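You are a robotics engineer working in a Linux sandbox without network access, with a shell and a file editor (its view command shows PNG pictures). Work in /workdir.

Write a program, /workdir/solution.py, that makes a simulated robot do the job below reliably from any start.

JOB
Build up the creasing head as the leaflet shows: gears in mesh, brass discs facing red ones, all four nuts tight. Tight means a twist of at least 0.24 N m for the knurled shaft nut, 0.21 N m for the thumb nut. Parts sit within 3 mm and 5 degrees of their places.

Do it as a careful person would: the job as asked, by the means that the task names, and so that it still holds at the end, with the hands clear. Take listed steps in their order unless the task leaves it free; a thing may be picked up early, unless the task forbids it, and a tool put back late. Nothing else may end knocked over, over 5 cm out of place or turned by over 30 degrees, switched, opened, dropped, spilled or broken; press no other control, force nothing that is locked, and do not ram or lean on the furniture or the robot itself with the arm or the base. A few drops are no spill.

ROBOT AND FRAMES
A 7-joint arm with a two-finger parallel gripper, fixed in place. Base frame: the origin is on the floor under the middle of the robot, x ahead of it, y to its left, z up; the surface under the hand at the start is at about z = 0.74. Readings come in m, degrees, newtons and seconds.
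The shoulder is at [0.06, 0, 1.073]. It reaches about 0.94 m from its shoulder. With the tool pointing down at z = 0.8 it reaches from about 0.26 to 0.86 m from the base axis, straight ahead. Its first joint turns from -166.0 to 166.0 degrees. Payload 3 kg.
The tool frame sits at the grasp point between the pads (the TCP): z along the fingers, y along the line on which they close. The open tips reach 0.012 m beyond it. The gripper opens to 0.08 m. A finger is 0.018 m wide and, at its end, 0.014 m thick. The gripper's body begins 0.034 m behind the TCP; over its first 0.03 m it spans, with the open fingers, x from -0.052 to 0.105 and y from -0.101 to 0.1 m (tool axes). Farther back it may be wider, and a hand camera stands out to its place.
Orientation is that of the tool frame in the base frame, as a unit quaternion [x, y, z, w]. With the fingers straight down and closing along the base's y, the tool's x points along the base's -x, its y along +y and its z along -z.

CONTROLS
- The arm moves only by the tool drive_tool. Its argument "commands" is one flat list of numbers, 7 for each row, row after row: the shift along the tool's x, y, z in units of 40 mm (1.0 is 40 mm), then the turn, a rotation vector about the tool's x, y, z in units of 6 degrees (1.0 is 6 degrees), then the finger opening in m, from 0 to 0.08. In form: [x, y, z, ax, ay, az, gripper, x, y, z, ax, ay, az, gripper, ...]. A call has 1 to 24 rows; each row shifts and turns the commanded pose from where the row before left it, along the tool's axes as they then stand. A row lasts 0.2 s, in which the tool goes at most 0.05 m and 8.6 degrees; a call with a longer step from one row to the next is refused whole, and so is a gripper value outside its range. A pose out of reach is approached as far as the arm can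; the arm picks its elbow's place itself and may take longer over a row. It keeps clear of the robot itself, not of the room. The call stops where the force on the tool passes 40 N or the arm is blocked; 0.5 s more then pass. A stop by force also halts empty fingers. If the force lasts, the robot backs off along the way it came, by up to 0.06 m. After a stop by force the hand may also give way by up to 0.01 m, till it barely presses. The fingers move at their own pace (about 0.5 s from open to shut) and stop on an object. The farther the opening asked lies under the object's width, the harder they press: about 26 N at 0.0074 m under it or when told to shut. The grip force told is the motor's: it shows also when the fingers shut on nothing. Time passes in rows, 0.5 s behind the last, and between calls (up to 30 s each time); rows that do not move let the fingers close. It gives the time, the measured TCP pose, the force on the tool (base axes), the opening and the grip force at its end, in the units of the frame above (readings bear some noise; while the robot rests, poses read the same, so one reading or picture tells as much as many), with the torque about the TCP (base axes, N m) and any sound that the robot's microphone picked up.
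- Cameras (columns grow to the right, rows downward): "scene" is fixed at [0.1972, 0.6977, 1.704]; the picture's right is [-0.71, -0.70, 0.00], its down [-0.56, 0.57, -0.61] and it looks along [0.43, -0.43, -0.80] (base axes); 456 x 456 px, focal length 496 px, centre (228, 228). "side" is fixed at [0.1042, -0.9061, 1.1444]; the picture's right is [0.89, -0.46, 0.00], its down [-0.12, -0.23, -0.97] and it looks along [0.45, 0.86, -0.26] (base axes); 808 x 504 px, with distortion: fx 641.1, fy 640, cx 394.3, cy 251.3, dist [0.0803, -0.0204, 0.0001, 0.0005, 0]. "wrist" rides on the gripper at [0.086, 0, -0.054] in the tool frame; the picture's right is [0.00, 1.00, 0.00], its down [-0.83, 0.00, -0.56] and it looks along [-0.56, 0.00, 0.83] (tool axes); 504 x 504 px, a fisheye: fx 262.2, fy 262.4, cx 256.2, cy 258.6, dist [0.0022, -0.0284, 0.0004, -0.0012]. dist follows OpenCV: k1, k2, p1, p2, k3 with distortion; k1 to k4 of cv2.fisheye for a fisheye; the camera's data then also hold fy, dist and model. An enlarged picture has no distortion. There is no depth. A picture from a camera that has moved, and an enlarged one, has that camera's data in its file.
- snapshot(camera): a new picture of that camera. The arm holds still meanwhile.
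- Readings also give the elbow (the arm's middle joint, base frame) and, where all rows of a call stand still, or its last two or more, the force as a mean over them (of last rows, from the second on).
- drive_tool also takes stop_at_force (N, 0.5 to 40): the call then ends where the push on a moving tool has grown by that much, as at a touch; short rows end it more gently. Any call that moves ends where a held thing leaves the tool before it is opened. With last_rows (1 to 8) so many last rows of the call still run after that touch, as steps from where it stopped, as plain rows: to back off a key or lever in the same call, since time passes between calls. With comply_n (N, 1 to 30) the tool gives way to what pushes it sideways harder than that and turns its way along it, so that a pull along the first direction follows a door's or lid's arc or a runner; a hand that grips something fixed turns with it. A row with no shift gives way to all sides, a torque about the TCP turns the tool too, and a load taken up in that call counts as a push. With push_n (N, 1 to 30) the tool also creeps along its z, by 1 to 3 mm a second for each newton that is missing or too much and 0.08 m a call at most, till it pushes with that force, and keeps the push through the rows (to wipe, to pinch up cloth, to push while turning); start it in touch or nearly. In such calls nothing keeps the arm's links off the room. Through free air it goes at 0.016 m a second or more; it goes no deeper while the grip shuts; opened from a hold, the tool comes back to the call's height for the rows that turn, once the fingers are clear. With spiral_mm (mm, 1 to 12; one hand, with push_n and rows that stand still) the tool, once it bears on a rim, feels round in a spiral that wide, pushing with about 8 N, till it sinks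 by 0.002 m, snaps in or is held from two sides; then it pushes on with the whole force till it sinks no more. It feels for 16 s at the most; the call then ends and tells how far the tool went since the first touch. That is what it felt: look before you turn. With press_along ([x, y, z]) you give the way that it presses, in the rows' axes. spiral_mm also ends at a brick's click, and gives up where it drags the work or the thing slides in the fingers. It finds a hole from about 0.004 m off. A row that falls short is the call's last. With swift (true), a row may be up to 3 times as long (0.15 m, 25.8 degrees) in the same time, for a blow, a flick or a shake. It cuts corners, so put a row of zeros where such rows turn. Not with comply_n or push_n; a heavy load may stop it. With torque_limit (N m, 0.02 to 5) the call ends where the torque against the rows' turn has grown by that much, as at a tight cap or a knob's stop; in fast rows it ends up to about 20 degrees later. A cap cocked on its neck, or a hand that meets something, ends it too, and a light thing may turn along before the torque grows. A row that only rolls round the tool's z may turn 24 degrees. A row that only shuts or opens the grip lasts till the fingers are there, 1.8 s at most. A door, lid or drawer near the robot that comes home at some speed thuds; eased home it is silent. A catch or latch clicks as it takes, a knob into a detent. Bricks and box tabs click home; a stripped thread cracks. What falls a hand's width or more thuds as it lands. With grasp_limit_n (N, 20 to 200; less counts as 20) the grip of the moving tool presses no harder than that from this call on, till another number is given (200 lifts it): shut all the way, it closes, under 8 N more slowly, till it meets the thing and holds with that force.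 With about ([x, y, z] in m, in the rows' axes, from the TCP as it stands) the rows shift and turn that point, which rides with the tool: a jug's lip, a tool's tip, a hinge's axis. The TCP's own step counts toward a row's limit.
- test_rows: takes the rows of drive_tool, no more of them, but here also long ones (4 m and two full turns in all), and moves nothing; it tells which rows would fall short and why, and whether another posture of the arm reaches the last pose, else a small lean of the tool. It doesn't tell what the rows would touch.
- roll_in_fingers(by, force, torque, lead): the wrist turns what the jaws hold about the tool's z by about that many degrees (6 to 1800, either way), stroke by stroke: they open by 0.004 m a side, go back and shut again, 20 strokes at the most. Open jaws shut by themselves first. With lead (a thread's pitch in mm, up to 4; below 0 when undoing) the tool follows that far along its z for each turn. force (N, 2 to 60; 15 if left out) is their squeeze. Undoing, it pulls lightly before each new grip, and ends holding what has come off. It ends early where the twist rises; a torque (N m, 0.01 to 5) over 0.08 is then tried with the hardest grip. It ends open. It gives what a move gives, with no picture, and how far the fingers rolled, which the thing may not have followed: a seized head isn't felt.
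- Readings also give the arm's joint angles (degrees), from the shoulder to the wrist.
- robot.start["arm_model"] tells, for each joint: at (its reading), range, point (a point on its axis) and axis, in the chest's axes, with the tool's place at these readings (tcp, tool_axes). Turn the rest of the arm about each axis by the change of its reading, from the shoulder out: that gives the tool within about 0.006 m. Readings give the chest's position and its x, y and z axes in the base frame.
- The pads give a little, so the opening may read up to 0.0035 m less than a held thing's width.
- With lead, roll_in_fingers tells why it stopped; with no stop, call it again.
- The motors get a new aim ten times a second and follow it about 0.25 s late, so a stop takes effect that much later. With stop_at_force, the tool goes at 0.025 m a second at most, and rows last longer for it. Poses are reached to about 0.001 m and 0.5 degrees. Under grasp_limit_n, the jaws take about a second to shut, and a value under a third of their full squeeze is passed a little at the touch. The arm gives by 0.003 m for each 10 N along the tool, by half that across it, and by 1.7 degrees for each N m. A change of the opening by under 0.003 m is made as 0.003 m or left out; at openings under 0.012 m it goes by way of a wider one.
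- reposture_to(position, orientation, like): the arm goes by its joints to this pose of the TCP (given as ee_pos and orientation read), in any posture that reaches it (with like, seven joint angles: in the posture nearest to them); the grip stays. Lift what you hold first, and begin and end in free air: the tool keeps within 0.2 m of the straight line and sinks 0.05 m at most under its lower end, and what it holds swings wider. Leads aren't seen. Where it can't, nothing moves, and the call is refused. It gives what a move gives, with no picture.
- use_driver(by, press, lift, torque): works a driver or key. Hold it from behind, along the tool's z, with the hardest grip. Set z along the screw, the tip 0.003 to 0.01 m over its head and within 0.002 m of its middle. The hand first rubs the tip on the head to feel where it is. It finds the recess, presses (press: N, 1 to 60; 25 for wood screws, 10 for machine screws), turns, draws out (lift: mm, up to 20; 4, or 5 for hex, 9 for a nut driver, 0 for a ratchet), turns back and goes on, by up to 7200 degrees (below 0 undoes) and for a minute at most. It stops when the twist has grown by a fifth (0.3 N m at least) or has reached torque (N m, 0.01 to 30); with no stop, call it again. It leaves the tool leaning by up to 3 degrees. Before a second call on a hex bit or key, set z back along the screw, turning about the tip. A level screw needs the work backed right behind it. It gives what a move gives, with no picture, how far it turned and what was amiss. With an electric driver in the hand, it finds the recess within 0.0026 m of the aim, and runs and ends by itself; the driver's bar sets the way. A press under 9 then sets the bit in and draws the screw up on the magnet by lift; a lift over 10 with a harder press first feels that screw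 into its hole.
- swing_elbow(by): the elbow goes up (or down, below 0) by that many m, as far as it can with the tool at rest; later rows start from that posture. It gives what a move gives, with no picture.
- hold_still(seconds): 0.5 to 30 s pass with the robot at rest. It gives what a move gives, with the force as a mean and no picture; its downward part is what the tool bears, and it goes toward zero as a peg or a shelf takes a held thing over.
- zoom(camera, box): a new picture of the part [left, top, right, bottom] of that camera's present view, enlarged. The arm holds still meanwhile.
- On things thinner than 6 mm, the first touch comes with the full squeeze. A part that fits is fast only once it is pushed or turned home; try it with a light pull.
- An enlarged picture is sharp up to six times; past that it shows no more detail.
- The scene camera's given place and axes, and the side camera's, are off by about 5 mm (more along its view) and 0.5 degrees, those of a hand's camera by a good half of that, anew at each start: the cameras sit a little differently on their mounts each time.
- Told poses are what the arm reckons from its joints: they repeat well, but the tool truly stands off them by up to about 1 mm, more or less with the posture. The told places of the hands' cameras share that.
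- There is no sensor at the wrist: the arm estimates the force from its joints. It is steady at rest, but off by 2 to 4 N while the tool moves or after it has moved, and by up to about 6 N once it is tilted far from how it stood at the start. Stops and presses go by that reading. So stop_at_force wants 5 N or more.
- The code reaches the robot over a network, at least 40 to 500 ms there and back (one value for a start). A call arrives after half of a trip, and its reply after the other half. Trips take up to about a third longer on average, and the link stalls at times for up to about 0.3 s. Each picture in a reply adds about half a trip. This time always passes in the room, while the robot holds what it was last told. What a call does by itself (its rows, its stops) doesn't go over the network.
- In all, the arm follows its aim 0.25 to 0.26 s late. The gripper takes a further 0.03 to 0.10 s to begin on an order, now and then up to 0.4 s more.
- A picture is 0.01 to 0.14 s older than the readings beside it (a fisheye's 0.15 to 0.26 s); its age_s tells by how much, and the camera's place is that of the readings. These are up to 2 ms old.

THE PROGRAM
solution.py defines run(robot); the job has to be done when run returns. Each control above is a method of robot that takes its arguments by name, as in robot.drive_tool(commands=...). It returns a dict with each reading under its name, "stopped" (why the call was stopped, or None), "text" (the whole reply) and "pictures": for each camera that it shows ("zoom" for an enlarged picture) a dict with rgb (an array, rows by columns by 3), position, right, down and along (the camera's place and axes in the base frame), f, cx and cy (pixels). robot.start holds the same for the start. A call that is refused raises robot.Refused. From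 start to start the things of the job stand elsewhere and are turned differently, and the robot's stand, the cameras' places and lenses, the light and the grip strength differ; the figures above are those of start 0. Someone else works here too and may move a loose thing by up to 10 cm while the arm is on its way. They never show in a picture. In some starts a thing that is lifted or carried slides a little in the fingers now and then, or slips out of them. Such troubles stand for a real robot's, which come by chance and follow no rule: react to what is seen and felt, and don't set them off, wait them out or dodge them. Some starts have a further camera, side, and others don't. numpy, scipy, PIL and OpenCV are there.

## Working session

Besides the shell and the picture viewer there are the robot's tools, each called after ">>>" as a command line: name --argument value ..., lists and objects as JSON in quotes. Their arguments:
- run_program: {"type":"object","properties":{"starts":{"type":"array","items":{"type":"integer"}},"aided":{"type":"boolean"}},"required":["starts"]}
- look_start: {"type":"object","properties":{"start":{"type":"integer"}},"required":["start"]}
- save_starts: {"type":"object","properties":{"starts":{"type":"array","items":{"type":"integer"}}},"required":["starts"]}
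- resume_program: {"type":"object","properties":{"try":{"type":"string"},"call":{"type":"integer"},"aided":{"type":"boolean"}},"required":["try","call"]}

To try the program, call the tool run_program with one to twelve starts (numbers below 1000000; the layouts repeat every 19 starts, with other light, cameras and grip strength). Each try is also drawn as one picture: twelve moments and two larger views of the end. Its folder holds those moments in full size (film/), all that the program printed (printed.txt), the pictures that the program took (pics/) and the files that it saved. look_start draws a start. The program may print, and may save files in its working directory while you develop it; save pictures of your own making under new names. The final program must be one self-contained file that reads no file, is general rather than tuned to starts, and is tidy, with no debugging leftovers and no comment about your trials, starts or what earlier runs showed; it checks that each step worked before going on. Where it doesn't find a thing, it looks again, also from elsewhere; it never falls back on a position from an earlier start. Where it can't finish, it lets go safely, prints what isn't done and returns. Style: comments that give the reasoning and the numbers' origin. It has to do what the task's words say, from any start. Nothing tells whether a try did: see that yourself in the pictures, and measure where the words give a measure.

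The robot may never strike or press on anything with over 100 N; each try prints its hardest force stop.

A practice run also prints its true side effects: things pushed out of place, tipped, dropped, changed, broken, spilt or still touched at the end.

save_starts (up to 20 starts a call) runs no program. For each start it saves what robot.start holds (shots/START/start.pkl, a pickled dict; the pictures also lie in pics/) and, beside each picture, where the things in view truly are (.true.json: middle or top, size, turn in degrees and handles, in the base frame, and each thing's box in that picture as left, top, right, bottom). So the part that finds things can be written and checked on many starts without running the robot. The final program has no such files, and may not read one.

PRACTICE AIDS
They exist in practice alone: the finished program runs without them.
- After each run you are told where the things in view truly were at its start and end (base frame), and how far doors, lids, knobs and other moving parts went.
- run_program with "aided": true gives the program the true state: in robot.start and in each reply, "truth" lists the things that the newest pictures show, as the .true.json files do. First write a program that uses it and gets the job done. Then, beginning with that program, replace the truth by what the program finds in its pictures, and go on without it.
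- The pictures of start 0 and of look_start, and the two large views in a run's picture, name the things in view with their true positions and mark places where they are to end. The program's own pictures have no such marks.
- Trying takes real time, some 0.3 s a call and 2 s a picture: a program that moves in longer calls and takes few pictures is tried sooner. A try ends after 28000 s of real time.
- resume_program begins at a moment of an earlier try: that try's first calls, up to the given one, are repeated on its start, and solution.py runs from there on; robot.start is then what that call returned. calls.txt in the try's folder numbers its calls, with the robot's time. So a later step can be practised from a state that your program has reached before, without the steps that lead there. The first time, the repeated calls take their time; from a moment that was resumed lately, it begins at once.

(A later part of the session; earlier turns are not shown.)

```bash
cd /workdir; cat src/i_job.py | sed -n 1,400p
```

```text
# ---------------------------------------------------------------- the job
TRAVEL = 0.24                       # the TCP's height on the way: a held part clears the studs by 40 mm
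HOVER = 45 * MM                     # over a grasp: the fingers clear the tallest loose part
DEPTH = TIP_LENGTH + TIP_GAP        # from the TCP to the underside of a part taken off the table
RELEASE = SHAFT_TOP - 28 * MM       # the TCP's lowest over a shaft: the palm clears its tip by 6 mm
NUDGES = MM * np.array([(0, 0, 0), (-2, 0, 0), (2, 0, 0), (0, -2, 0), (0, 2, 0)])  # a tip's chamfer catches 2 mm
LAYERS = [(GEAR, GEAR), (BLUE, BLUE), (RED, BRASS), (YELLOW, YELLOW), (RED, BRASS), (GREEN, GREEN), (RED, BRASS)]


@dataclass(frozen=True)
class Thread:
    """Where a nut goes: its underside's height as it meets the upright's tip, as the thread takes
    it, and when it is home. `swing` is how far the hand may turn to either side there."""
    nut: Kind
    y: float
    tip: float
    start: float
    seat: float
    pitch: float
    twist: float
    swing: float


ON_SHAFT = Thread(SHAFT_NUT, SHAFT_Y, SHAFT_TOP, 146 * MM, STACK_TOP, 1.75 * MM, 0.24, 50)
ON_STUD = Thread(THUMB_NUT, POST_Y, STUD_TOP, 180.5 * MM, POST_TOP + BAR.height, 1.25 * MM, 0.21, 119)


def loose(kind):
    """An opening that frees a part and still keeps the fingers off its neighbours."""
    return 2 * kind.radius + 10 * MM


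def seated(seen):
    return seen.share > 0.3 and abs(seen.shift[2]) < 2.5 * MM


class Mishap(Exception):
    """Something went wrong that another attempt may mend."""


class Stuck(Exception):
    """The job cannot go on."""


class Job:
    def __init__(self, robot):
        self.arm = Arm(robot)
        self.bench = None
        self.held = None            # the kind of part in the hand,
        self.source = None          # where it lay,
        self.grasp = None           # how it was taken,
        self.upright = False        # whether it is square in the fingers
        self.width = 0.0            # and how wide it read then
        self.dropped = None         # a kind of part that has slipped out and is not yet found
        self.left_at = None         # where a part left the fingers in the present step
        self.failures = []          # places where taking a part went wrong
        self.dragged = []           # kinds of which one has been dragged
        self.gear_turn = 0.0        # how the first gear's teeth stand
        self.underside = 0.0        # the height of the nut that is being run down
        self.astray = np.zeros(3)   # from where the camera puts the uprights to where the hand has felt one

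    @property
    def base(self):
        return self.bench.base

    @property
    def table(self):
        return self.base.origin[2]

    # ------------------------------------------------------------ moving
    def check(self, arrived=True):
        if self.held and self.arm.width < min(self.width / 2, 10 * MM):
            self.dropped, self.held, self.left_at = self.held, None, self.arm.place
            raise Mishap(f"the {self.dropped.name} slipped out of the fingers")
        if not arrived:
            self.bench.blocked.append((self.arm.place, self.arm.axes))
            raise Mishap("the arm's way was not free")

    def rise(self):
        climb = self.table + TRAVEL - self.arm.place[2]
        if climb > 2 * MM:
            self.check(self.arm.shift(climb * UP, step=0.04))

    def draw_in(self):
        """Lifts a ring from near the end of the arm's reach on a slant towards the robot, if there
        is room: out there, a ring that is dropped can roll where the arm cannot follow."""
        arm, radius = self.arm, self.held.radius
        out = (arm.place - arm.shoulder) * [1, 1, 0]
        if self.held is BAR or np.linalg.norm(out) < 0.79:
            return
        ring, points = np.array([[-radius, radius, -radius, radius, -DEPTH, DEPTH, radius]]), self.bench.obstacles()
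        for clear in (15 * MM, HOVER):
            places = [arm.place + clear * UP + step * (UP - unit(out)) for step in np.arange(0, 0.09, 0.02)]
            if all(self.bench.room(place, arm.axes, arm.width, points) > 0
                   and gap(ring, place, arm.axes, points) > 5 * MM for place in places):
                self.check(arm.follow([(place, arm.axes, arm.opening) for place in places]))
                return

    def travel(self, spot, yaw, tilt=0.0, opening=None, height=TRAVEL):
        """Goes straight up and then over to above the spot; by way of an inner circle if the
        leaflet is in the way or the arm too short."""
        arm, goal = self.arm, np.array([*spot[:2], self.table + height])
        self.rise()
        # Left to drift, joints 1 and 3 wind against each other till one of them is at its end.
        # That is best put right with an empty hand.
        if max(abs(arm.swivel) / 10, abs(arm.reading["joint angles"][2]) / 45) > (2 if self.held else 1):
            arm.lift_elbow()
        self.bench.swivel = arm.swivel
        points = self.bench.obstacles()
        if any(self.bench.room(*pose, OPEN, points) < 0 for pose in arm.path(goal, yaw, tilt, 0.05)[:-1]):
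            here, there = (arm.shoulder * [1, 1, 0] + turn("z", arm.bearing(place)) @ [0.5, 0, goal[2]]
                           for place in (arm.place, goal))
            self.check(arm.move(here))
            self.check(arm.move(there, yaw, tilt))
        self.check(arm.move(goal, yaw, tilt, opening))
        self.bench.swivel = arm.swivel

    def descend(self, goal, points, cramped):
        """Goes straight down to HOVER over a goal. The elbow drifts by some degrees on the way;
        where that matters, the hand goes in stages, and the elbow is set right between them."""
        arm, bench = self.arm, self.bench

        def room(place, swivel):
            bench.swivel = swivel
            return min(bench.room(place, arm.axes, arm.opening, points), 3 * MM)

        def mind_elbow():
            if not roomy and abs(arm.swivel) > 2:
                arm.lift_elbow()

        roomy = all(room(goal, arm.swivel + drift) >= room(goal, 0.0) for drift in (-8, 8))
        mind_elbow()
        for height in np.linspace(arm.place[2], goal[2] + HOVER, 2 if roomy else 4)[1:]:
            down = (height - arm.place[2]) * UP
            # With forearm and tool in line the model finds no posture, but the arm passes there.
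            self.check(roomy or not NO_WAY < room(arm.place + down, arm.swivel) < LEAST_ROOM - 2 * MM)
            self.check(arm.shift(down, 0.02, stop_at_force=8) if cramped else arm.shift(down, 0.036))
            mind_elbow()

    def lower(self, z, row=4 * MM):
        """Goes down to a height, and tells whether it got there without bearing on anything.
        A mere rub may stop it too, so it goes on slowly as long as that gains ground."""
        while True:
            before = self.arm.place[2]
            arrived = self.arm.shift((z - before) * UP, row, stop_at_force=7)
            self.check()
            if arrived or before - self.arm.place[2] < 1.5 * MM:
                return arrived
            row = 1 * MM

    # ------------------------------------------------------------ looking
    def cover(self, view, place, axes, opening, plate=True):
        """What hides things in a picture from the hand at that pose, as a test for points."""
        return lambda points: (self.bench.hides(view.eye, points, plate)
                               | hand_hides(view.eye, points, place, axes, opening))

    def plan_of(self, view, *hand):
        middle = view.eye + 0.2 * view.axes[2]
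        return Plan(view, [*middle[:2], self.table], 0.45, self.cover(view, *hand))

    def look_round(self):
        view = self.arm.look()
        self.bench.take_in(self.plan_of(view, *self.arm.hand))
        return view

    def find_base(self):
        """Spots the base in the first pictures; if not, or if that was a mistake, from further places."""
        arm, table = self.arm, 0.74     # as the task gives it; it is felt later
        pictures = [] if self.bench else arm.robot.start["pictures"].values()
        found = [spot_base(View(picture), table) for picture in pictures]
        _, base = max(found, key=lambda found: found[0], default=(0, None))
        for bearing in (0, -35, 35, -70, 70):
            if base:
                break
            arm.move(arm.shoulder * [1, 1, 0] + turn("z", bearing) @ [0.55, 0, table + 0.34], bearing, 0.0)
            _, base = spot_base(arm.look(), table)
        if not base:
            raise Stuck("the base is nowhere to be seen")
        self.bench = Bench(base, arm.shoulder)

    def feel_table(self):
        """The table's height as the arm reckons it, from a light touch with shut fingers."""
        spots = self.bench.free_spots(THUMB_NUT, self.base.origin)
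        for spot in spots[:30:10]:
            self.travel(spot, self.arm.yaw, opening=0.0)
            self.check(self.arm.shift((HOVER + DEPTH - TRAVEL) * UP))
            touch = self.table + TIP_LENGTH
            if self.lower(touch + 6.5 * MM) and not self.lower(touch - 10 * MM, 1 * MM):
                self.arm.rest()
                return self.arm.reading["ee_pos"][2] - TIP_LENGTH
        raise Stuck("the table could not be felt")

    def survey(self):
        """Looks at the table from three sides and at the base from above, and works out the
        camera's mount, the base's place, the leaflet's and those of the parts."""
        arm = self.arm
        self.find_base()
        shots, close = [], []
        side = np.sign(self.base.local(arm.place)[1]) or 1
        for y in (0.26 * side, 0, -0.26 * side):
            self.check(arm.move(self.base.at(-0.14, y, 0.34), self.base.yaw, 0.0))
            shots.append((arm.look(), arm.place, arm.axes, OPEN))
        for turned in (0, -85, 90, 175):
            self.check(arm.move(self.base.at(0, 0, 0.26), arm.bearing(self.base.origin) + turned))
            shots.append((arm.look(), arm.place, arm.axes, OPEN))
            if turned == 0:
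                self.bench.base = spot_base(shots[-1][0], self.table)[1] or self.base
            if turned in (0, 175):
                close.append(arm.look(self.base.at(0, np.array([-1, 1]) * PLATE_HALF[1], PLATE_TOP)))
        views = [shot[0] for shot in shots] + close
        base, mount, share = calibrate(views, self.base, arm.mount, False)
        if share < 0.4:
            raise Mishap("what was taken for the base does not look like it from close by")
        self.bench.base, arm.mount = base, mount
        self.bench.leaflet = find_leaflet([self.plan_of(*shot) for shot in shots[:3]], self.base)
        self.bench.take_in(self.plan_of(*shots[1]))
        # With the fingers always down, a lower camera and a higher table look the same.
        felt = Base([*self.base.origin[:2], self.feel_table()], self.base.yaw)
        self.bench.base, arm.mount, _ = calibrate(views, felt, arm.mount, True)
        self.bench.parts = []
        for shot in shots:
            self.bench.take_in(self.plan_of(*shot))

    def make_out(self, view, kind, middle, axis):
        """How a ring lies that may have fallen. Only close to other things can it be propped up."""
        points, reach = self.bench.obstacles(), np.hypot(kind.radius, kind.height / 2) + 8 * MM

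        def may_rest(centre, raised, leaning):
            if np.all(np.abs(self.base.local(centre))[:2] < PLATE_HALF - 4 * MM):
                return raised
            return not (raised or leaning) or np.hypot(*(points - centre).T[:2]).min() < reach

        return locate_fallen(view, kind, middle, self.table, self.cover(view, *self.arm.hand, False), may_rest, axis)

    def search(self, kind, places):
        """Looks down on the places, with the hand turned four ways, till a part of this kind turns
        up where none was known. It need not be upright, nor on the bare table."""
        arm, bench = self.arm, self.bench
        known = [part.place for part in bench.parts if part.kind is kind]
        likeliest, most = None, 0.35
        for turned, place in product((0, 175, 90, -85), places):
            out = (place - arm.shoulder) * [1, 1, 0]
            spot = arm.shoulder + unit(out) * np.clip(np.linalg.norm(out), 0.35, 0.7)
            self.travel(spot, arm.bearing(spot) + turned, opening=OPEN, height=0.28)
            view = self.look_round()
            if any(part.kind is kind and all(distance(part.place, old) > 20 * MM for old in known)
                   for part in bench.parts):
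                return True
            plan = self.plan_of(view, *arm.hand, False)
            middles = [plan.grid[cell] for cell in plan.patches(kind)[1] if kind is not BAR]
            middles = [middle for middle in middles if np.hypot(*(middle - place)[:2]) < 0.25
                       and all(distance(middle, part.place) > 25 * MM for part in bench.parts)]
            for middle in middles[:2]:
                close = arm.look(column(middle, kind.radius + 15 * MM, 0, 1 * MM))
                part, share = self.make_out(close, kind, middle, np.zeros(3))
                if share > 0.5:
                    bench.parts.append(part)
                    return True
                if share > most and not self.failed(part):
                    likeliest, most = part, share
        # A poor fit still tells the place well enough to move the part into the open.
        bench.parts += [likeliest] if likeliest else []
        return bool(likeliest)

    def search_round_base(self, kind):
        places = ((-0.15, 0), (0, 0.2), (0, -0.2), (0.05, 0), (-0.15, 0.4), (-0.15, -0.4))
        return self.search(kind, [self.base.at(x, y, 0) for x, y in places])

    def find_dropped(self):
        if self.dropped:
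            kind, self.dropped = self.dropped, None
            self.search(kind, [self.left_at])

    def inspect(self):
        """How the held part sits in the fingers, which it may have slid in."""
        arm, kind = self.arm, self.held
        view = arm.look([arm.place + 40 * MM * way for way in (*arm.axes.T[:2], *-arm.axes.T[:2])])
        shifts = [(-10, 10, 1), (0, 0, 1), (-10, 3, 1)]
        turns = [FIXED, (-24, 24, 6), (-9, 6, 3) if kind is GEAR else FIXED]
        return locate(view, kind, arm.place + DEPTH * arm.axes[:, 2], arm.axes * [-1, 1, -1], shifts, turns)

    def behold(self, kind, seat):
        """Looks for a part at its seat on the base or up to 16 mm above it: from the front, and
        if that shows it badly, from either side of the front. Gives the best sighting."""
        highest, half = 16 * MM, BAR_HALF if kind is BAR else kind.radius + 10 * MM
        corners = [seat + self.base.axes @ [0, y, z] for y in (-half, half) for z in (0, highest + kind.height)]
        shifts = [(0, 0, 0.3), (0, 0, 0.3), (-2, highest / MM, 0.5)]
        turns = [FIXED, FIXED, ANY_TOOTH if kind is GEAR else FIXED]
        sightings = []
        for yaw in self.base.yaw + np.array([0, 20, -20]):
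            self.travel(seat - turn("z", yaw) @ [0.09, 0, 0], yaw, opening=OPEN,
                        height=max(TRAVEL, seat[2] - self.table + 0.11))
            sightings.append(locate(self.arm.look(corners), kind, seat, turn("z", self.base.yaw + 90), shifts, turns))
            if sightings[-1].share > SURE:
                break
        return max(sightings, key=lambda seen: seen.share)

    def look_for_lost(self, kind, seat):
        """If a part left the fingers over its seat in an earlier attempt: where it sits, or None."""
        if not self.held and self.left_at is not None and np.hypot(*(self.left_at - seat)[:2]) < 30 * MM:
            seen = self.behold(kind, seat)
            if seen.share > SURE:
                self.dropped = None
                return seen
        return None

    # ------------------------------------------------------------ taking parts off the table
    def choose(self, kind):
        """A part of this kind: one that has fallen on the base or another part, as it may be in
        the way; else the nearest that can be taken upright; else the one with most room."""
        self.find_dropped()
        if not (any(part.kind is kind for part in self.bench.parts) or self.search_round_base(kind)):
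            raise Stuck(f"no {kind.name} is to be found")

        def rank(part):
            return self.failed(part), not self.fallen(part), distance(part.place, self.arm.place) + 20 * part.doubt

        self.bench.swivel = 0.0
        options = []
        for part in sorted((part for part in self.bench.parts if part.kind is kind), key=rank):
            grasp, room = self.bench.grasp(part)
            options.append((part, grasp, room))
            if grasp and (grasp.plain or self.fallen(part)):
                return options[-1]
        return max(options, key=lambda option: option[2] - self.failed(option[0]))

    def failed(self, part):
        return sum(distance(part.place, place) < 20 * MM for place in self.failures)

    def fallen(self, part):
        return part.lean > 0 or part.place[2] > self.table + 2 * MM

    def hover(self, part, grasp, room):
        """Brings the hand over the part, and looks where and how it now lies."""
        arm, bench, kind, goal = self.arm, self.bench, part.kind, grasp.place(part.place)
        self.travel(goal, grasp.yaw, grasp.tilt, grasp.opening)
        self.descend(goal, bench.obstacles(without=part), room < 3 * MM)
        view = self.look_round()
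        self.failures.append(part.place)
        near = [other for other in bench.parts if other.kind is kind and distance(other.place, part.place) < 20 * MM]
        rough = near[0] if near and not self.fallen(part) else part
        bench.parts = [other for other in bench.parts if other not in near]
        reach = np.clip(round(max(2 * rough.doubt, distance(rough.place, part.place)) / MM), 6, 18)
        seen = locate(view, kind, np.array([*rough.place[:2], self.table]), turn("z", rough.yaw),
                      [(-reach, reach, 1), (-reach, reach, 1), (0, 0, 0.2)],
                      [FIXED, FIXED, {GEAR: (-9, 6, 3), BAR: (-3, 3, 1)}.get(kind, FIXED)], self.cover(view, *arm.hand))
        part = Part(kind, np.array([*seen.place[:2], self.table]), 0.7 * MM, rough.yaw + seen.turns[2])
        share = seen.share
        # Seen from the side, steel mirrors the table; so a part is only gone if its outline is too.
        if share < 0.55 and not near:
            raise Mishap(f"the {kind.name} is no longer where it was seen")
        if share < 0.55 and kind is not BAR:
            middle = rough.place + rough.height / 2 * UP
            other, better = self.make_out(view, kind, middle, rough.axis * self.fallen(rough))
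            if better > max(share + 0.1, 0.5):
                part, share = other, better
            elif self.fallen(rough):
                part, share = rough, SURE       # it has been made out before, from a better side
        if share < SURE:
            raise Mishap(f"the {kind.name} cannot be made out from close by")
        self.failures.pop()
        bench.parts.append(part)
        return part

    def take(self, part, grasp, room):
        """Takes a part up. The way to do so is planned anew till the look from close by bears it out."""
        arm, bench = self.arm, self.bench
        for _ in range(4):
            planned, part = part, self.hover(part, grasp, room)
            turned = wrap(part.yaw - planned.yaw, 180) if part.kind is BAR or part.lean else 0.0
            grasp = replace(grasp, yaw=grasp.yaw + turned)
            goal, bench.swivel = grasp.place(part.place), arm.swivel
            if (abs(part.lean - planned.lean) < 8 and abs(turned) < 15
                    and bench.room(goal, grasp.axes, grasp.opening, bench.obstacles()) > min(room, 1 * MM) - 1.5 * MM):
                break
            grasp, room = bench.grasp(part)
            if not grasp:
                raise Mishap(f"there is no room for the hand at the {part.kind.name}")
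        else:
            raise Mishap(f"the hand finds no way to the {part.kind.name}")
        self.check(arm.move(goal + HOVER * UP, grasp.yaw, grasp.tilt))
        self.lower(goal[2])
        if arm.place[2] < goal[2] + 2.5 * MM:
            arm.grip(0.0)
            # The pads give by up to 3.5 mm.
            if -4 * MM < arm.width - 2 * part.kind.radius < 2 * MM or part.lean and arm.width > 8 * MM:
                bench.parts.remove(part)
                self.held, self.source, self.grasp, self.width = part.kind, part.place, grasp, arm.width
                self.upright = grasp.plain and not self.fallen(part)
                return self.draw_in()
            arm.grip(grasp.opening)
        self.failures.append(part.place)
        if self.fallen(part):
            bench.parts.remove(part)
            self.dropped, self.left_at = part.kind, part.place
        raise Mishap(f"the fingers did not get round the {part.kind.name}")

    def set_down(self, suits=lambda spot: True):
```

```bash
cd /workdir; cat src/i_job.py | sed -n 400,790p
```

```text
    def set_down(self, suits=lambda spot: True):
        """Puts the held part on a free spot in front of the base that suits, or else back where it lay."""
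        arm, bench, kind = self.arm, self.bench, self.held
        tilt = np.clip(self.grasp.tilt + self.grasp.swing, *TILTS)
        for spot in islice(filter(suits, bench.free_spots(kind, arm.place)[::4]), 50):
            yaws = bench.yaws(spot, self.base.yaw + 90, 180) if kind is BAR else bench.yaws(spot, arm.yaw, 15)
            ways = [Grasp(yaw, tilt, loose(kind), self.grasp.lift) for yaw in yaws]
            way, room = bench.roomiest([ways], spot)
            if room > 3 * MM:
                break
        else:
            spot, way = self.source, self.grasp
        goal = way.place(spot)
        self.travel(goal, way.yaw, way.tilt)
        self.check(arm.shift((goal[2] + HOVER - arm.place[2]) * UP, 0.036))
        if self.lower(goal[2] + 12 * MM):
            self.lower(goal[2] - 1 * MM, 1.5 * MM)
        if arm.place[2] > goal[2] + 13 * MM:
            bench.bare[np.linalg.norm(bench.front - spot, axis=-1) < 40 * MM] = False
            raise Mishap("something lies where the part was to be put down")
        self.held = None
        arm.grip(way.opening)
        bench.parts.append(Part(kind, spot, 8 * MM, way.yaw))

    def turn_over(self):
        """Lays the held nut on its other face. Over the table the hand cannot tilt by half a
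        turn, so it stands the nut on its rim, tilts back round it, and tips it on from there.
        It tilts in the arm's own plane, so that the elbow stays up."""
        arm, bench, kind, points = self.arm, self.bench, self.held, self.bench.obstacles()
        # The first stroke ends 11 degrees past the point from which the nut would fall back.
        back = TILTS[0] - 2
        forth = back + np.degrees(np.arctan2(kind.radius, kind.height / 2)) + 11

        def ways(spot):
            return [Grasp(arm.bearing(spot), tilt, loose(kind), lift)
                    for tilt, lift in np.linspace((back, 0), (forth, 8 * MM), 5)]

        def suits(spot):
            bench.swivel = 0.0
            return all(bench.room(way.place(spot), way.axes, way.opening, points) > 1 * MM for way in ways(spot))

        def swing(tilt, height):
            """Tilts the hand about the nut's middle, with that at a height over the table."""
            turns = [facing(grasp.yaw, between) for between in np.linspace(arm.tilt, tilt, 14)]
            self.check(arm.follow([(self.source + height * UP - axes @ middle, axes, arm.opening) for axes in turns]))

        def tip(tilt, sink):
            self.check(arm.shift(8 * MM * UP, 4 * MM))
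            swing(tilt, np.hypot(kind.radius, kind.height / 2) + 4 * MM)
            self.lower(arm.place[2] - sink, 1 * MM)
            self.let_go()

        self.set_down(suits)
        part = bench.parts[-1]
        grasp = ways(part.place)[0]
        if suits(part.place):
            self.take(part, grasp, 1 * MM)
        if not (self.held and self.grasp == grasp):
            raise Mishap(f"there is no room to turn the {kind.name} over")
        middle = (self.source + kind.height / 2 * UP - arm.place) @ arm.axes
        tip(forth, 5 * MM)
        swing(back, kind.radius)
        arm.grip(0.0)
        self.held = kind
        tip(-back, 6 * MM)
        bench.parts.append(Part(kind, self.source, 8 * MM))

    def drag(self, part, trail):
        """Draws a part along a trail with a fingertip on its top."""
        arm, bench = self.arm, self.bench
        self.dragged.append(part.kind)
        for _ in range(3):
            part = self.hover(part, trail[0][0], 0.0)
            bench.swivel, points = arm.swivel, bench.obstacles(without=part)
            poses = [(touch.place(part.place + by), touch.axes, touch.opening) for touch, by in trail]
            poses = list(takewhile(lambda pose: bench.room(*pose, points) > LEAST_ROOM, poses))
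            if len(poses) > 2:
                break
            trail = bench.drag(part)
            if not trail:
                raise Mishap(f"there is no room for a fingertip on the {part.kind.name}")
        else:
            raise Mishap(f"the fingertip finds no way to the {part.kind.name}")
        start = poses[0][0]
        self.check(arm.move(start + HOVER * UP, trail[0][0].yaw, trail[0][0].tilt))
        # The arm gives, so aiming 4.5 mm too low makes a press of about 12 N; the pad grips better than the table.
        press = -4.5 * MM * UP
        if not self.lower(start[2] + 4 * MM):
            raise Mishap(f"something is in the way over the {part.kind.name}")
        arm.shift(start + press - arm.place, 1.5 * MM)
        arm.follow([(place + press, axes, opening) for place, axes, opening in poses[1:]], stop_at_force=20)
        part.place, part.doubt = part.place + trail[len(poses) - 1][1], 8 * MM
        self.check(arm.shift(HOVER * UP, 0.02))
        self.look_round()

    def get_at(self, part, grasp, room):
        """Takes a part, or drags it to a better place. A grasp that eats into the margins is
        only made where dragging has been tried or cannot be done. Tells whether there was a way."""
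        wanted = LEAST_ROOM if part.kind in self.dragged else 0.0
        trail = None if room > wanted else self.bench.drag(part)
        if trail:
            self.drag(part, trail)
        elif grasp:
            self.take(part, grasp, room)
        return bool(trail or grasp)

    def make_room(self):
        """Brings parts into the open that the hand could hardly take once the stacks have grown."""
        bench, left = self.bench, []
        for _ in range(12):
            if self.held:
                self.set_down()
            self.find_dropped()
            bench.swivel = 0.0
            cramped = [part for part in bench.parts
                       if part not in left and bench.built_up(part).grasp(part)[1] < 1 * MM]
            if not cramped:
                return
            if not self.get_at(cramped[0], *bench.grasp(cramped[0])):
                left.append(cramped[0])

    def fetch(self, kind):
        """Ends with a part held upright. One that could only be reached askew is put down in
        the open and taken anew."""
        for _ in range(6):
            if self.held and not (self.held is kind and self.upright):
                self.set_down()
            if self.held:
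                return
            if not (self.get_at(*self.choose(kind)) or self.search_round_base(kind)):
                raise Stuck(f"the hand cannot get at the {kind.name}")
        raise Mishap(f"the {kind.name} could not be taken upright")

    def present(self, kind, seat, yaw, crooked):
        """Fetches a part and holds it over its seat. Gives the middle of its underside in the
        tool's axes, and how it is turned. More tilt than `crooked` calls for a new grasp."""
        self.fetch(kind)
        self.travel(seat, yaw)
        seen = self.inspect()
        (ahead, _, higher), (_, tilted, turned) = seen.shift, seen.turns
        if seen.share < SURE or abs(tilted) > crooked:
            self.upright = False
            raise Mishap(f"the {kind.name} has slid in the fingers")
        return np.array([-ahead - kind.height / 2 * np.sin(np.radians(tilted)), 0, DEPTH - higher]), turned

    def slip_over(self, tip, offset, yaw, low, slack=0.0, row=4 * MM):
        """Takes the held part's underside from just over an upright's tip down to the height `low`,
        or to within `slack` of it. Camera and arm can be 2.5 mm at odds, which is more than the
        parts' play; so the hand gives way as it is pushed aside, and else tries round about."""
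        arm, low = self.arm, low + offset[2]
        for nudge in NUDGES:
            above = tip + 6 * MM * UP + self.astray + nudge - facing(yaw) @ offset
            self.check(arm.move(np.array([*above[:2], arm.place[2]]), yaw, 0.0))
            self.check(arm.shift(above - arm.place, 0.02))
            for _ in range(4):
                if self.lower(low, row) or arm.place[2] < low + slack:
                    return
                pushed = (arm.reading["ee_pos"] - arm.place) * [1, 1, 0]
                if np.linalg.norm(pushed) < 0.5 * MM:
                    break
                arm.shift(pushed)
            self.check(arm.shift((above[2] - arm.place[2]) * UP, 0.01))
        raise Mishap(f"the {self.held.name} did not go down over the tip")

    def let_go(self):
        kind, self.held, self.left_at = self.held, None, self.arm.place
        self.arm.grip(loose(kind))

    # ------------------------------------------------------------ the steps
    def thread_ring(self, kind, side, seat):
        """Threads a ring on a shaft as far as the hand can go; it slides down the rest."""
        yaw = self.base.yaw + 90
        offset, turned = self.present(kind, seat, yaw, 4.0)
        if kind is GEAR and side > 0:
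            yaw += wrap(TOOTH / 2 - self.gear_turn - turned, TOOTH)
        low = max(self.table + RELEASE - offset[2], seat[2] + 2 * MM)
        self.slip_over(self.base.at(0, side * SHAFT_Y, SHAFT_TOP), offset, yaw, low)
        self.let_go()
        return self.behold(kind, seat)

    def put_ring(self, kind, side):
        seat = self.base.at(0, side * SHAFT_Y, self.bench.stack[side])
        seen = self.look_for_lost(kind, seat) or self.thread_ring(kind, side, seat)
        if kind is GEAR and side > 0:
            # Where teeth have landed on teeth, a roll of either gear lets the upper one drop in.
            for roll in ((-1, 26 * MM, 1), (1, 34 * MM, 1), (-1, 26 * MM, -1), (1, 34 * MM, -1)):
                if not seated(seen):
                    self.roll_gear(*roll)
                    seen = self.behold(kind, seat)
        if not seated(seen):
            raise Stuck(f"the {kind.name} has not gone down to its seat")
        self.gear_turn = seen.turns[2]
        self.bench.stack[side] += kind.height

    def roll_gear(self, side, height, way):
        """Rolls a gear on its shaft by a tooth, with a fingertip's edge as the rack. The hand leans
        back from the shafts, and its middle stands in the gap between shaft and post."""
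        arm, base, opening, stroke = self.arm, self.base, 53 * MM, 10 * MM
        edge = np.array([-9 * MM, -side * (opening / 2 + 7 * MM), TIP_LENGTH])
        points = self.bench.obstacles()
        points = points[np.linalg.norm(points - base.at(0, side * SHAFT_Y, height), axis=1) > GEAR.radius + 8 * MM]

        def place(tilt, ahead, along):
            return base.at(ahead - GEAR.radius, side * SHAFT_Y + way * along, height) - facing(base.yaw, tilt) @ edge

        def room(tilt):
            return min(self.bench.room(place(tilt, 0, along), facing(base.yaw, tilt), opening, points)
                       for along in (-stroke / 2, stroke / 2))

        tilt = max((-24, -28, -20), key=lambda tilt: min(room(tilt), 0))
        start = place(tilt, -7 * MM, -stroke / 2)
        self.travel(start, base.yaw, tilt, opening)
        self.check(arm.shift((start[2] + HOVER - arm.place[2]) * UP, 0.02))
        self.check(self.lower(start[2]))
        self.check(arm.move(start))
        arm.shift(11 * MM * base.axes[:, 0], 1 * MM, stop_at_force=6)
        arm.shift(1 * MM * base.axes[:, 0])
        arm.shift(way * stroke * base.axes[:, 1], 1.5 * MM, stop_at_force=15)
        self.check(arm.shift(-8 * MM * base.axes[:, 0]))

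    def lay_bar(self, seat):
        yaw = self.base.yaw + 90
        offset, _ = self.present(BAR, seat, yaw, 2.5)
        # A tilt that passes for none still puts the bar's ends 2 mm lower than its middle.
        self.slip_over(self.base.at(0, 0, STUD_TOP + 2 * MM), offset, yaw, seat[2] - 2 * MM, 6 * MM, 1.5 * MM)
        self.let_go()
        return self.behold(BAR, seat)

    def put_bar(self):
        seat = self.base.at(0, 0, POST_TOP)
        if not seated(self.look_for_lost(BAR, seat) or self.lay_bar(seat)):
            raise Stuck("the bar does not lie on the posts")
        self.bench.bridged = True

    def stroke_start(self, thread, side):
        """A nut's seat, and the yaw at which each stroke begins. On a shaft, the palm has to swing
        between the posts; on a stud only the last joint's range counts."""
        seat = self.base.at(0, side * thread.y, thread.seat)
        return seat, (self.base.yaw + 90 if thread is ON_SHAFT else self.arm.bearing(seat) + 45) + thread.swing

    def start_nut(self, thread, side):
        """Sets a nut on its thread and turns it in till a light pull no longer lifts it."""
        arm, sweep = self.arm, 2 * thread.swing
        seat, first = self.stroke_start(thread, side)
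        if self.look_for_lost(thread.nut, seat):
            return
        offset, _ = self.present(thread.nut, seat, first, 2.5)
        tip = self.base.at(0, side * thread.y, thread.tip)
        self.slip_over(tip, offset, first, self.table + thread.start - 4 * MM, 6.5 * MM, 1 * MM)
        touch = arm.reading["ee_pos"] + arm.axes @ offset
        feed = thread.pitch * sweep / 360
        poses = []
        for share in np.linspace(0, 1, int(sweep / 8) + 2):
            axes = facing(first - share * sweep)
            poses.append((touch - (1.5 * MM + share * feed) * UP - axes @ offset, axes, 0.0))
        self.check(arm.follow(poses))
        low = arm.reading["ee_pos"][2]
        arm.shift(4 * MM * UP, 1.1 * MM)
        arm.rest()
        risen = arm.reading["ee_pos"][2] - low
        arm.shift(-2.5 * MM * UP)
        self.check()
        if risen > 1.5 * MM:
            # A nut takes the thread one way up only. Its faces look alike, and a fall can swap them.
            self.turn_over()
            raise Mishap(f"the thread did not take the {thread.nut.name}, so it has been turned over")
        self.let_go()
        self.underside, self.astray = low - offset[2], (touch - seat) * [1, 1, 0]

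    def wind_back(self, seat, first):
        """Brings the open fingers round the nut at the start of a stroke."""
        arm = self.arm
        self.check(arm.roll(arm.yaw - first))
        self.check(arm.move(np.array([*seat[:2], max(self.underside, seat[2]) + DEPTH]) + self.astray, first, 0.0))

    def run_down(self, thread, seat, first):
        """Turns the nut stroke by stroke till the twist rises near its seat; farther up, a rise is
        only the reading's noise. Gives up 3 mm after it should have got there."""
        arm = self.arm
        while self.underside > seat[2] - 3 * MM:
            self.wind_back(seat, first)
            arm.grip(0.0)
            free = arm.roll(2 * thread.swing, torque_limit=0.3)
            arm.grip(loose(thread.nut))
            self.underside -= thread.pitch * thread.swing / 180
            if not free and self.underside < seat[2] + 1.5 * MM:
                return

    def tighten(self, thread):
        """Turns on by 90 degrees, and gives the twist that the nut has stood. One reading is unsure
        by about 0.1 N m, so this is the best mean of three, less what the open hand reads. Even that
        only counts if the nut has come to a stand: the pads then ride over its knurl, which opens
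        them by 0.5 to 1 mm every 30 degrees. Round a nut that turns along, the opening reads the same."""
        arm = self.arm

        def feel(steps):
            readings = []
            for _ in range(steps):
                arm.roll(3)
                readings.append((arm.twist, arm.width))
            return np.array(readings).T

        slack = [arm.twist, *feel(1)[0]]
        arm.grip(0.0)
        twists, widths = feel(30)
        arm.grip(loose(thread.nut))
        slack += [arm.twist, *feel(2)[0]]
        stands = np.maximum(np.diff(widths), 0).sum() > 0.45 * MM
        return np.convolve(twists, np.ones(3) / 3, "valid").max() - np.mean(slack) if stands else 0.0

    def screw_nut(self, thread, side):
        """Runs a started nut down and tightens it, till it is both seen at its seat and felt tight.
        Each round turns it by 90 degrees at least, so twelve of them make up for a stop 3 mm too soon."""
        arm, nut = self.arm, thread.nut
        seat, first = self.stroke_start(thread, side)
        seen = self.behold(nut, seat) if distance(arm.place, seat) > 40 * MM else None
        for _ in range(12):
            if seen:
                self.underside = seen.place[2]
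                self.travel(seat, first, opening=loose(nut))
                self.check(self.lower(max(self.underside, seat[2]) + DEPTH))
            self.run_down(thread, seat, first)
            self.wind_back(seat, first)
            twist = self.tighten(thread)
            seen = self.behold(nut, seat)
            if seated(seen) and twist > thread.twist + 0.02:
                return
        raise Stuck(f"the {nut.name} does not get tight")

    def steps(self):
        """The steps in the leaflet's order: what each is called, and the call that does it."""
        sides = {-1: "by the red label", 1: "by the yellow label"}

        def nuts(thread):
            return [(f"{verb} the {thread.nut.name} {sides[side]}", action, thread, side)
                    for side in sides for verb, action in (("start", self.start_nut), ("tighten", self.screw_nut))]

        rings = [(f"put a {kind.name} on the shaft {sides[side]}", self.put_ring, kind, side)
                 for layer in LAYERS for side, kind in zip(sides, layer)]
        return ([("find the parts", self.survey), ("make room", self.make_room)] + rings
                + nuts(ON_SHAFT) + [("lay the bridge bar on", self.put_bar)] + nuts(ON_STUD))

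    def attempt(self, action, *arguments):
        """Does a step. After a mishap the hand goes up, has a look, and begins the step anew."""
        if not self.dropped:
            self.left_at = None
        for _ in range(10):
            try:
                return action(*arguments)
            except Mishap as mishap:
                print(f"Trying again: {mishap}.")
            with suppress(Mishap):
                self.rise()
            if not self.held:
                self.arm.grip(OPEN)
                if not self.dropped:
                    self.look_round()
        raise Stuck("too many attempts went wrong")

    def withdraw(self):
        """Puts down what is still held, and takes the hand up and away from the work."""
        if self.bench:
            for _ in range(3):
                with suppress(Mishap, Stuck):
                    if self.held:
                        self.set_down()
            with suppress(Mishap):
                self.travel(self.base.at(-0.18, 0, 0), self.base.yaw, height=0.3)


def run(robot):
    job = Job(robot)
    steps = job.steps()
    try:
        while steps:
            job.attempt(*steps[0][1:])
            steps.pop(0)
        print("The creasing head is built up, and its four nuts are tight.")
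    except (Stuck, robot.Refused) as reason:
        print(f"Stopped: {reason}. Not done: " + "; ".join(step[0] for step in steps) + ".")
    with suppress(robot.Refused):
        job.withdraw()
```

```bash
cd /workdir; cat src/a_view.py src/b_edges.py src/c_body.py
```

```text
"""Builds up the creasing head.

The hand camera finds the base and the loose parts, and is calibrated on the base's edges. Each part
is located again from close by, taken with a grasp that has been checked against a model of arm and
table, measured in the fingers, and put on in the leaflet's order:

    two gears, two blue spacers, a red and a brass disc, two yellow spacers, a red and a brass disc,
    two green spacers, a red and a brass disc, two shaft nuts, the bridge bar, two thumb nuts.

The red discs go on the shaft by the red label, the brass ones on that by the yellow label. A step
counts as done once the part is seen at its seat; a nut also has to be felt tight.
Lengths are in metres and angles in degrees, unless said otherwise.
"""
import time
from contextlib import suppress
from copy import copy
from dataclasses import dataclass, replace
from itertools import islice, product, takewhile

import cv2
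import numpy as np
from scipy.ndimage import gaussian_filter1d
from scipy.optimize import least_squares
from scipy.spatial.transform import Rotation

MM = 0.001
UP = np.array([0.0, 0.0, 1.0])


def distance(a, b):
    return np.linalg.norm(a - b)


def unit(v):
    return v / np.maximum(np.linalg.norm(v, axis=-1, keepdims=True), 1e-12)


def cross(a, b):
    """Many times quicker than numpy's for one pair of vectors."""
    return np.array([a[1] * b[2] - a[2] * b[1], a[2] * b[0] - a[0] * b[2], a[0] * b[1] - a[1] * b[0]])


def turn(axis, degrees):
    return Rotation.from_euler(axis, degrees, degrees=True).as_matrix()


def wrap(degrees, period=360.0):
    return (degrees + period / 2) % period - period / 2


class View:
    """A picture with its camera. `mount` corrects the told pose: a shift and a
    rotation vector, both in the camera's own axes."""

    def __init__(self, picture, mount=None):
        self.rgb = np.asarray(picture["rgb"], np.float32)
        self.focal = np.array([picture["f"], picture.get("fy", picture["f"])], float)
        # Pixel k spans k..k+1 in the told figures, but OpenCV puts its middle at k.
        self.centre = np.array([picture["cx"], picture["cy"]], float) - 0.5
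        self.model = picture.get("model")
        self.dist = np.asarray(picture.get("dist", np.zeros(5)), float)
        told = np.array([picture["right"], picture["down"], picture["along"]], float)
        self.told_axes = Rotation.from_matrix(told).as_matrix()
        self.told_eye = np.array(picture["position"], float)
        self.set_mount(np.zeros(6) if mount is None else mount)

    def set_mount(self, mount):
        self.eye = self.told_eye + mount[:3] @ self.told_axes
        self.axes = Rotation.from_rotvec(mount[3:]).as_matrix() @ self.told_axes

    def project(self, points):
        """Pixels of points in the base frame; far outside for what the lens can't see."""
        q = (np.asarray(points, float) - self.eye) @ self.axes.T
        k = self.dist
        if self.model == "fisheye":
            off = np.maximum(np.hypot(q[..., 0], q[..., 1]), 1e-9)
            angle = np.arctan2(off, q[..., 2])
            a2 = angle ** 2
            gain = angle * (1 + a2 * (k[0] + a2 * (k[1] + a2 * (k[2] + a2 * k[3])))) / off
            seen = angle < 1.08
        else:
            gain = 1 / np.maximum(q[..., 2], 1e-6)
            r2 = np.minimum((q[..., 0] ** 2 + q[..., 1] ** 2) * gain ** 2, 9.0)
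            seen = r2 < (2.0 if self.model else 9.0)
            gain = gain * (1 + r2 * (k[0] + r2 * k[1]))
        return np.where(seen[..., None], q[..., :2] * gain[..., None] * self.focal + self.centre, -1e4)

    def holds(self, pixels, margin=1.0):
        size = np.array(self.rgb.shape[1::-1]) - 1
        return np.all((pixels >= margin) & (pixels <= size - margin), axis=-1)

    def sample(self, pixels):
        grid = np.asarray(pixels, np.float32)
        grid = grid[None] if grid.ndim == 2 else grid
        colours = cv2.remap(self.rgb, grid, None, cv2.INTER_LINEAR, borderMode=cv2.BORDER_REPLICATE)
        return colours.reshape(np.shape(pixels)[:-1] + (3,))

    def colours(self, points):
        """The colours at points in the base frame, and which of them are in the picture."""
        pixels = self.project(points)
        return self.sample(pixels), self.holds(pixels)


def tint(rgb):
    """Log red/green, log blue/green and log brightness: light and colour cast only shift these."""
    log = np.log(np.maximum(rgb, 0) + 6.0)
    return np.stack([log[..., 0] - log[..., 1], log[..., 2] - log[..., 1], log.mean(-1)], -1)


# ---------------------------------------------------------------- fitting outlines
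# An outline is a list of (points, tangents, outward, key): sample points on an edge, the
# edge's direction, the way out of the body, and the RGB direction in which the colour
# should change on the way out (None: any change counts).

BRIGHTER = np.ones(3) / np.sqrt(3)
LESS_RED = np.array([-0.9, 0.3, 0.3])


def segment(start, end, outward, key=None, count=8):
    start, end = np.asarray(start, float), np.asarray(end, float)
    points = start + np.linspace(0.12, 0.88, count)[:, None] * (end - start)
    return points, np.tile(unit(end - start), (count, 1)), np.tile(outward, (count, 1)), key


def arc(middle, radius, angles, key=None, axes=np.eye(3)):
    """Part of a circle round the z of `axes`; a negative radius is the rim of a hole."""
    cos, sin = np.cos(angles)[:, None], np.sin(angles)[:, None]
    radial = cos * axes[:, 0] + sin * axes[:, 1]
    return middle + abs(radius) * radial, cos * axes[:, 1] - sin * axes[:, 0], np.sign(radius) * radial, key


def flanks(foot, radius, low, high, eye, key=None, count=12):
    """The two lines where an upright cylinder ends as seen from `eye`."""
    towards = (eye - foot) * [1, 1, 0]
    sine = min(radius / np.linalg.norm(towards), 0.95)
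    towards = unit(towards)
    lines = []
    for side in (-1, 1):
        out = sine * towards + side * np.sqrt(1 - sine ** 2) * np.cross(UP, towards)
        lines.append(segment(foot + radius * out + low * UP, foot + radius * out + high * UP, out, key, count))
    return lines


def in_picture(view, outline):
    """Each sample's pixel, the outward normal there, and its colour key."""
    points, tangents, outward = (np.concatenate([edge[k] for edge in outline]) for k in range(3))
    keys = np.concatenate([np.broadcast_to(np.zeros(3) if edge[3] is None else edge[3], edge[0].shape)
                           for edge in outline])
    pixels = view.project(points)
    along = unit(view.project(points + 1e-4 * tangents) - pixels)
    normals = np.stack([along[:, 1], -along[:, 0]], 1)
    normals *= np.sign(np.sum(normals * (view.project(points + 1e-4 * outward) - pixels), 1))[:, None]
    return pixels, normals, keys


def edge_profiles(view, pixels, normals, keys, reach):
    """How sharply the colour changes at each offset (px) along each normal."""
    offsets = np.arange(-np.ceil(reach) - 1, np.ceil(reach) + 1.25, 0.5)
    line = pixels[:, None] + offsets[:, None] * normals[:, None]
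    across = np.stack([-normals[:, 1], normals[:, 0]], 1)[:, None]
    rgb = sum(view.sample(line + shift * across) for shift in (-1, 0, 1)) / 3
    slope = gaussian_filter1d(rgb, 2.0, axis=1, order=1, mode="nearest")
    keyed = np.einsum("nok,nk->no", slope, keys)
    return offsets, np.where(keys.any(1)[:, None], np.maximum(keyed, 0), np.linalg.norm(slope, axis=2))


def find_edges(view, outline, reach):
    """The pixels of the picture's edges nearest the outline, their normals and weights."""
    pixels, normals, keys = in_picture(view, outline)
    offsets, strength = edge_profiles(view, pixels, normals, keys, reach)
    inner = strength[:, 1:-1]
    peaks = (inner > strength[:, :-2]) & (inner >= strength[:, 2:])
    best = np.argmax(inner * peaks * np.exp(-(offsets[1:-1] / reach) ** 2), 1)
    row = np.arange(len(best))
    left, top, right = (strength[row, best + k] for k in range(3))
    offset = offsets[best + 1] + 0.25 * (left - right) / np.minimum(left - 2 * top + right, -1e-6)
    # The grain makes slopes of about 0.5 grey levels a step; from 3 on an edge counts fully.
    weight = np.clip((top - 0.5) / 2.5, 0, 1) * peaks[row, best] * view.holds(pixels, 3)
    return pixels + np.clip(offset, -reach, reach)[:, None] * normals, normals, weight


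def edge_scores(view, points, normals, blur):
    """For each row of points, how well the picture has edges there that run the right way.
    Faint edges count nearly as much as strong ones."""
    blur = max(blur, 1.0)
    smooth, pixels = cv2.GaussianBlur(view.rgb, (0, 0), blur), np.float32(view.project(points))
    dx, dy = (cv2.remap(cv2.Sobel(smooth, -1, *order, scale=blur / 8), pixels, None, cv2.INTER_LINEAR)
              for order in ((1, 0), (0, 1)))
    x, y = np.float32(normals.T[..., None])
    across, along = np.linalg.norm(dx * x + dy * y, axis=-1), np.linalg.norm(dy * x - dx * y, axis=-1)
    return np.mean((across - along) / (across + along + 8), 1)


def fit_outlines(model, guess, spread, reaches):
    """Moves the parameters till the outlines of model(parameters), a list of (view, outline),
    lie on the pictures' edges. `spread` is how far each may be expected off its guess.
    Gives the parameters and, for each view, which samples found their edge."""
    guess, spread = np.asarray(guess, float), np.asarray(spread, float)
    scaled = np.zeros(len(guess))

    def misses(values):
        return np.concatenate([
            np.sum((view.project(np.concatenate([edge[0] for edge in outline])) - target) * normals, 1)
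            for (view, outline), (target, normals, _) in zip(model(guess + spread * values), found)])

    for reach in reaches:
        found = [find_edges(view, outline, reach) for view, outline in model(guess + spread * scaled)]
        trust = np.concatenate([weight for _, _, weight in found])
        miss = misses(scaled)
        slopes = np.stack([(misses(scaled + 1e-3 * row) - miss) / 1e-3 for row in np.eye(len(guess))], 1)
        slopes[trust == 0] = 0
        step = np.zeros(len(guess))
        for _ in range(8):
            # Edges of other things are outliers: their weight falls off with the miss.
            weight = trust / (1 + ((miss + slopes @ step) / (0.3 * reach)) ** 2) ** 2
            normal = (slopes.T * weight) @ slopes + np.eye(len(guess))
            step = np.linalg.solve(normal, -(slopes.T * weight) @ miss - scaled)
        scaled += step
    hits = (np.abs(misses(scaled)) < 0.6 * reaches[-1]) & (trust > 0.2)
    return guess + spread * scaled, np.split(hits, np.cumsum([len(f[2]) for f in found])[:-1])


# ---------------------------------------------------------------- the robot's body
def facing(yaw, tilt=0.0):
    """Tool axes with the fingers down. At yaw 0 the hand's camera is on the robot's side; the
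    tilt turns about the closing line, so the pads stay upright, and lifts the camera."""
    return turn("z", yaw) @ np.diag([-1.0, 1.0, -1.0]) @ turn("y", tilt)


# Boxes (x from, x to, y from, y to, z from, z to, radius of the edges along z) in mm, measured
# in pictures of the arm. HAND is in the tool's axes. WRIST and FOREARM have their origin where
# joints 5 and 6 cross, z along joint 6, and x towards the tool's axis or along the forearm.
HAND = MM * np.array([
    (-21, 21, -101, 101, -55, -34, 0), (-27, 27, -102, 102, -80, -55, 0),
    (-32, 32, -103, 103, -106, -80, 0), (-52, -25, -16, 16, -82, -38, 0),
    (72, 107, -14, 14, -83, -46, 0), (20, 90, -5, 5, -98, -64, 0),
    (-44, 44, -44, 44, -290, -105, 44), (-34, 34, -88, 0, -148, -105, 12),
    (-14, 14, 0, 104, -127, -100, 0)])
WRIST = MM * np.array([(-50, 100, -50, 50, -45, 45, 50), (10, 60, 0, 57, -44, 44, 0)])
FOREARM = MM * np.array([(-50, 50, -50, 50, 40, 90, 50), (-47, 47, -47, 47, 90, 131, 47),
                         (-230, 0, -40, 40, 45, 128, 0), (-400, -150, -56, 56, -56, 90, 0)])
FINGER = MM * np.array([(-9, 9, 0, 14, -6, 12, 0), (-10, 10, 0, 20, -16, -6, 0),
                        (-11, 11, 4, 27, -34, -16, 0)])
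OPEN = 0.08
FINGERTIP = OPEN / 2 + 7 * MM   # from the TCP to the middle of an open finger's end
TIP_LENGTH = 13.3 * MM     # shut fingers touch the table with the TCP this far above it
TIP_GAP = 2.5 * MM         # kept over the table: poses are reached to 1 mm, and told to 1 mm more
# The links' lengths in robot.start["arm_model"].
UPPER_ARM, LOWER_ARM, ELBOW_OFFSET, WRIST_OFFSET, TOOL_LENGTH = 0.316, 0.384, 0.0825, 0.088, 0.207
LONGEST_REACH = 0.714      # shoulder to wrist; at 0.719 the arm is straight and loses its elbow


def posture(shoulder, place, axes, swivel):
    """The frames of wrist and forearm, or None if out of reach. The swivel is how many degrees
    the elbow stands off its highest place, round the line from shoulder to wrist."""
    upper, lower = np.hypot(UPPER_ARM, ELBOW_OFFSET), np.hypot(LOWER_ARM, ELBOW_OFFSET)
    z = axes[:, 2]
    hub = place - TOOL_LENGTH * z
    forearm = unit(hub - shoulder)
    ahead = unit(forearm * [1, 1, 0])
    for _ in range(6):
        # Joint 7 stands on the far side of the wrist, also where the forearm hangs straight down.
        out = forearm - (forearm @ z) * z
        out = unit(np.sign(out @ ahead) * out + 0.02 * (ahead - (ahead @ z) * z))
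        wrist = hub - WRIST_OFFSET * out
        reach = np.linalg.norm(wrist - shoulder)
        line = (wrist - shoulder) / reach
        dip = np.arccos(min((lower ** 2 + reach ** 2 - upper ** 2) / (2 * lower * reach), 1.0))
        dip += np.arctan2(ELBOW_OFFSET, LOWER_ARM)
        up = unit(UP - line[2] * line)
        elbow = np.cos(np.radians(swivel)) * up + np.sin(np.radians(swivel)) * cross(line, up)
        forearm = np.cos(dip) * line - np.sin(dip) * elbow
    # Joint 7 cannot stand between 119 and 151 degrees; 8 more are kept free on each side.
    roll = np.degrees(np.arctan2(out @ axes[:, 1], -out @ axes[:, 0]))
    # Joint 6 bends back by 35 degrees at the most.
    if not 0.22 < reach < LONGEST_REACH or out @ ahead < 0.5 or 111 < roll < 159 or out @ forearm < -0.45:
        return None
    pin = cross(out, z)
    return [(wrist, np.stack([x, cross(pin, x), pin], 1)) for x in (out, forearm)]


def fingers(opening):
    boxes = FINGER + np.array([0, 0, 1, 1, 0, 0, 0]) * opening / 2
    mirrored = boxes.copy()
    mirrored[:, 2:4] = -boxes[:, 3:1:-1]
    return np.concatenate([boxes, mirrored])


def gap(boxes, origin, axes, points):
    """The least distance from the boxes to the points; below 0 if one is inside."""
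    low, high, radius, far = boxes[:, :6:2], boxes[:, 1:6:2], boxes[:, 6], 0.03
    points = (points - origin) @ axes
    points = points[np.all((points > low.min(0) - far) & (points < high.max(0) + far), 1)]
    if not len(points):
        return far
    over = np.abs(points[:, None] - (high + low) / 2) - (high - low) / 2
    x, y = over[..., 0] + radius, over[..., 1] + radius
    flat = np.hypot(np.maximum(x, 0), np.maximum(y, 0)) + np.minimum(np.maximum(x, y), 0) - radius
    z = over[..., 2]
    return np.min(np.hypot(np.maximum(flat, 0), np.maximum(z, 0)) + np.minimum(np.maximum(flat, z), 0))


def lowest(boxes, origin, axes):
    """The height of the boxes' lowest corner."""
    ends = boxes[:, :6].reshape(-1, 3, 2) * axes[2][:, None]
    return origin[2] + ends.min(2).sum(1).min()
```

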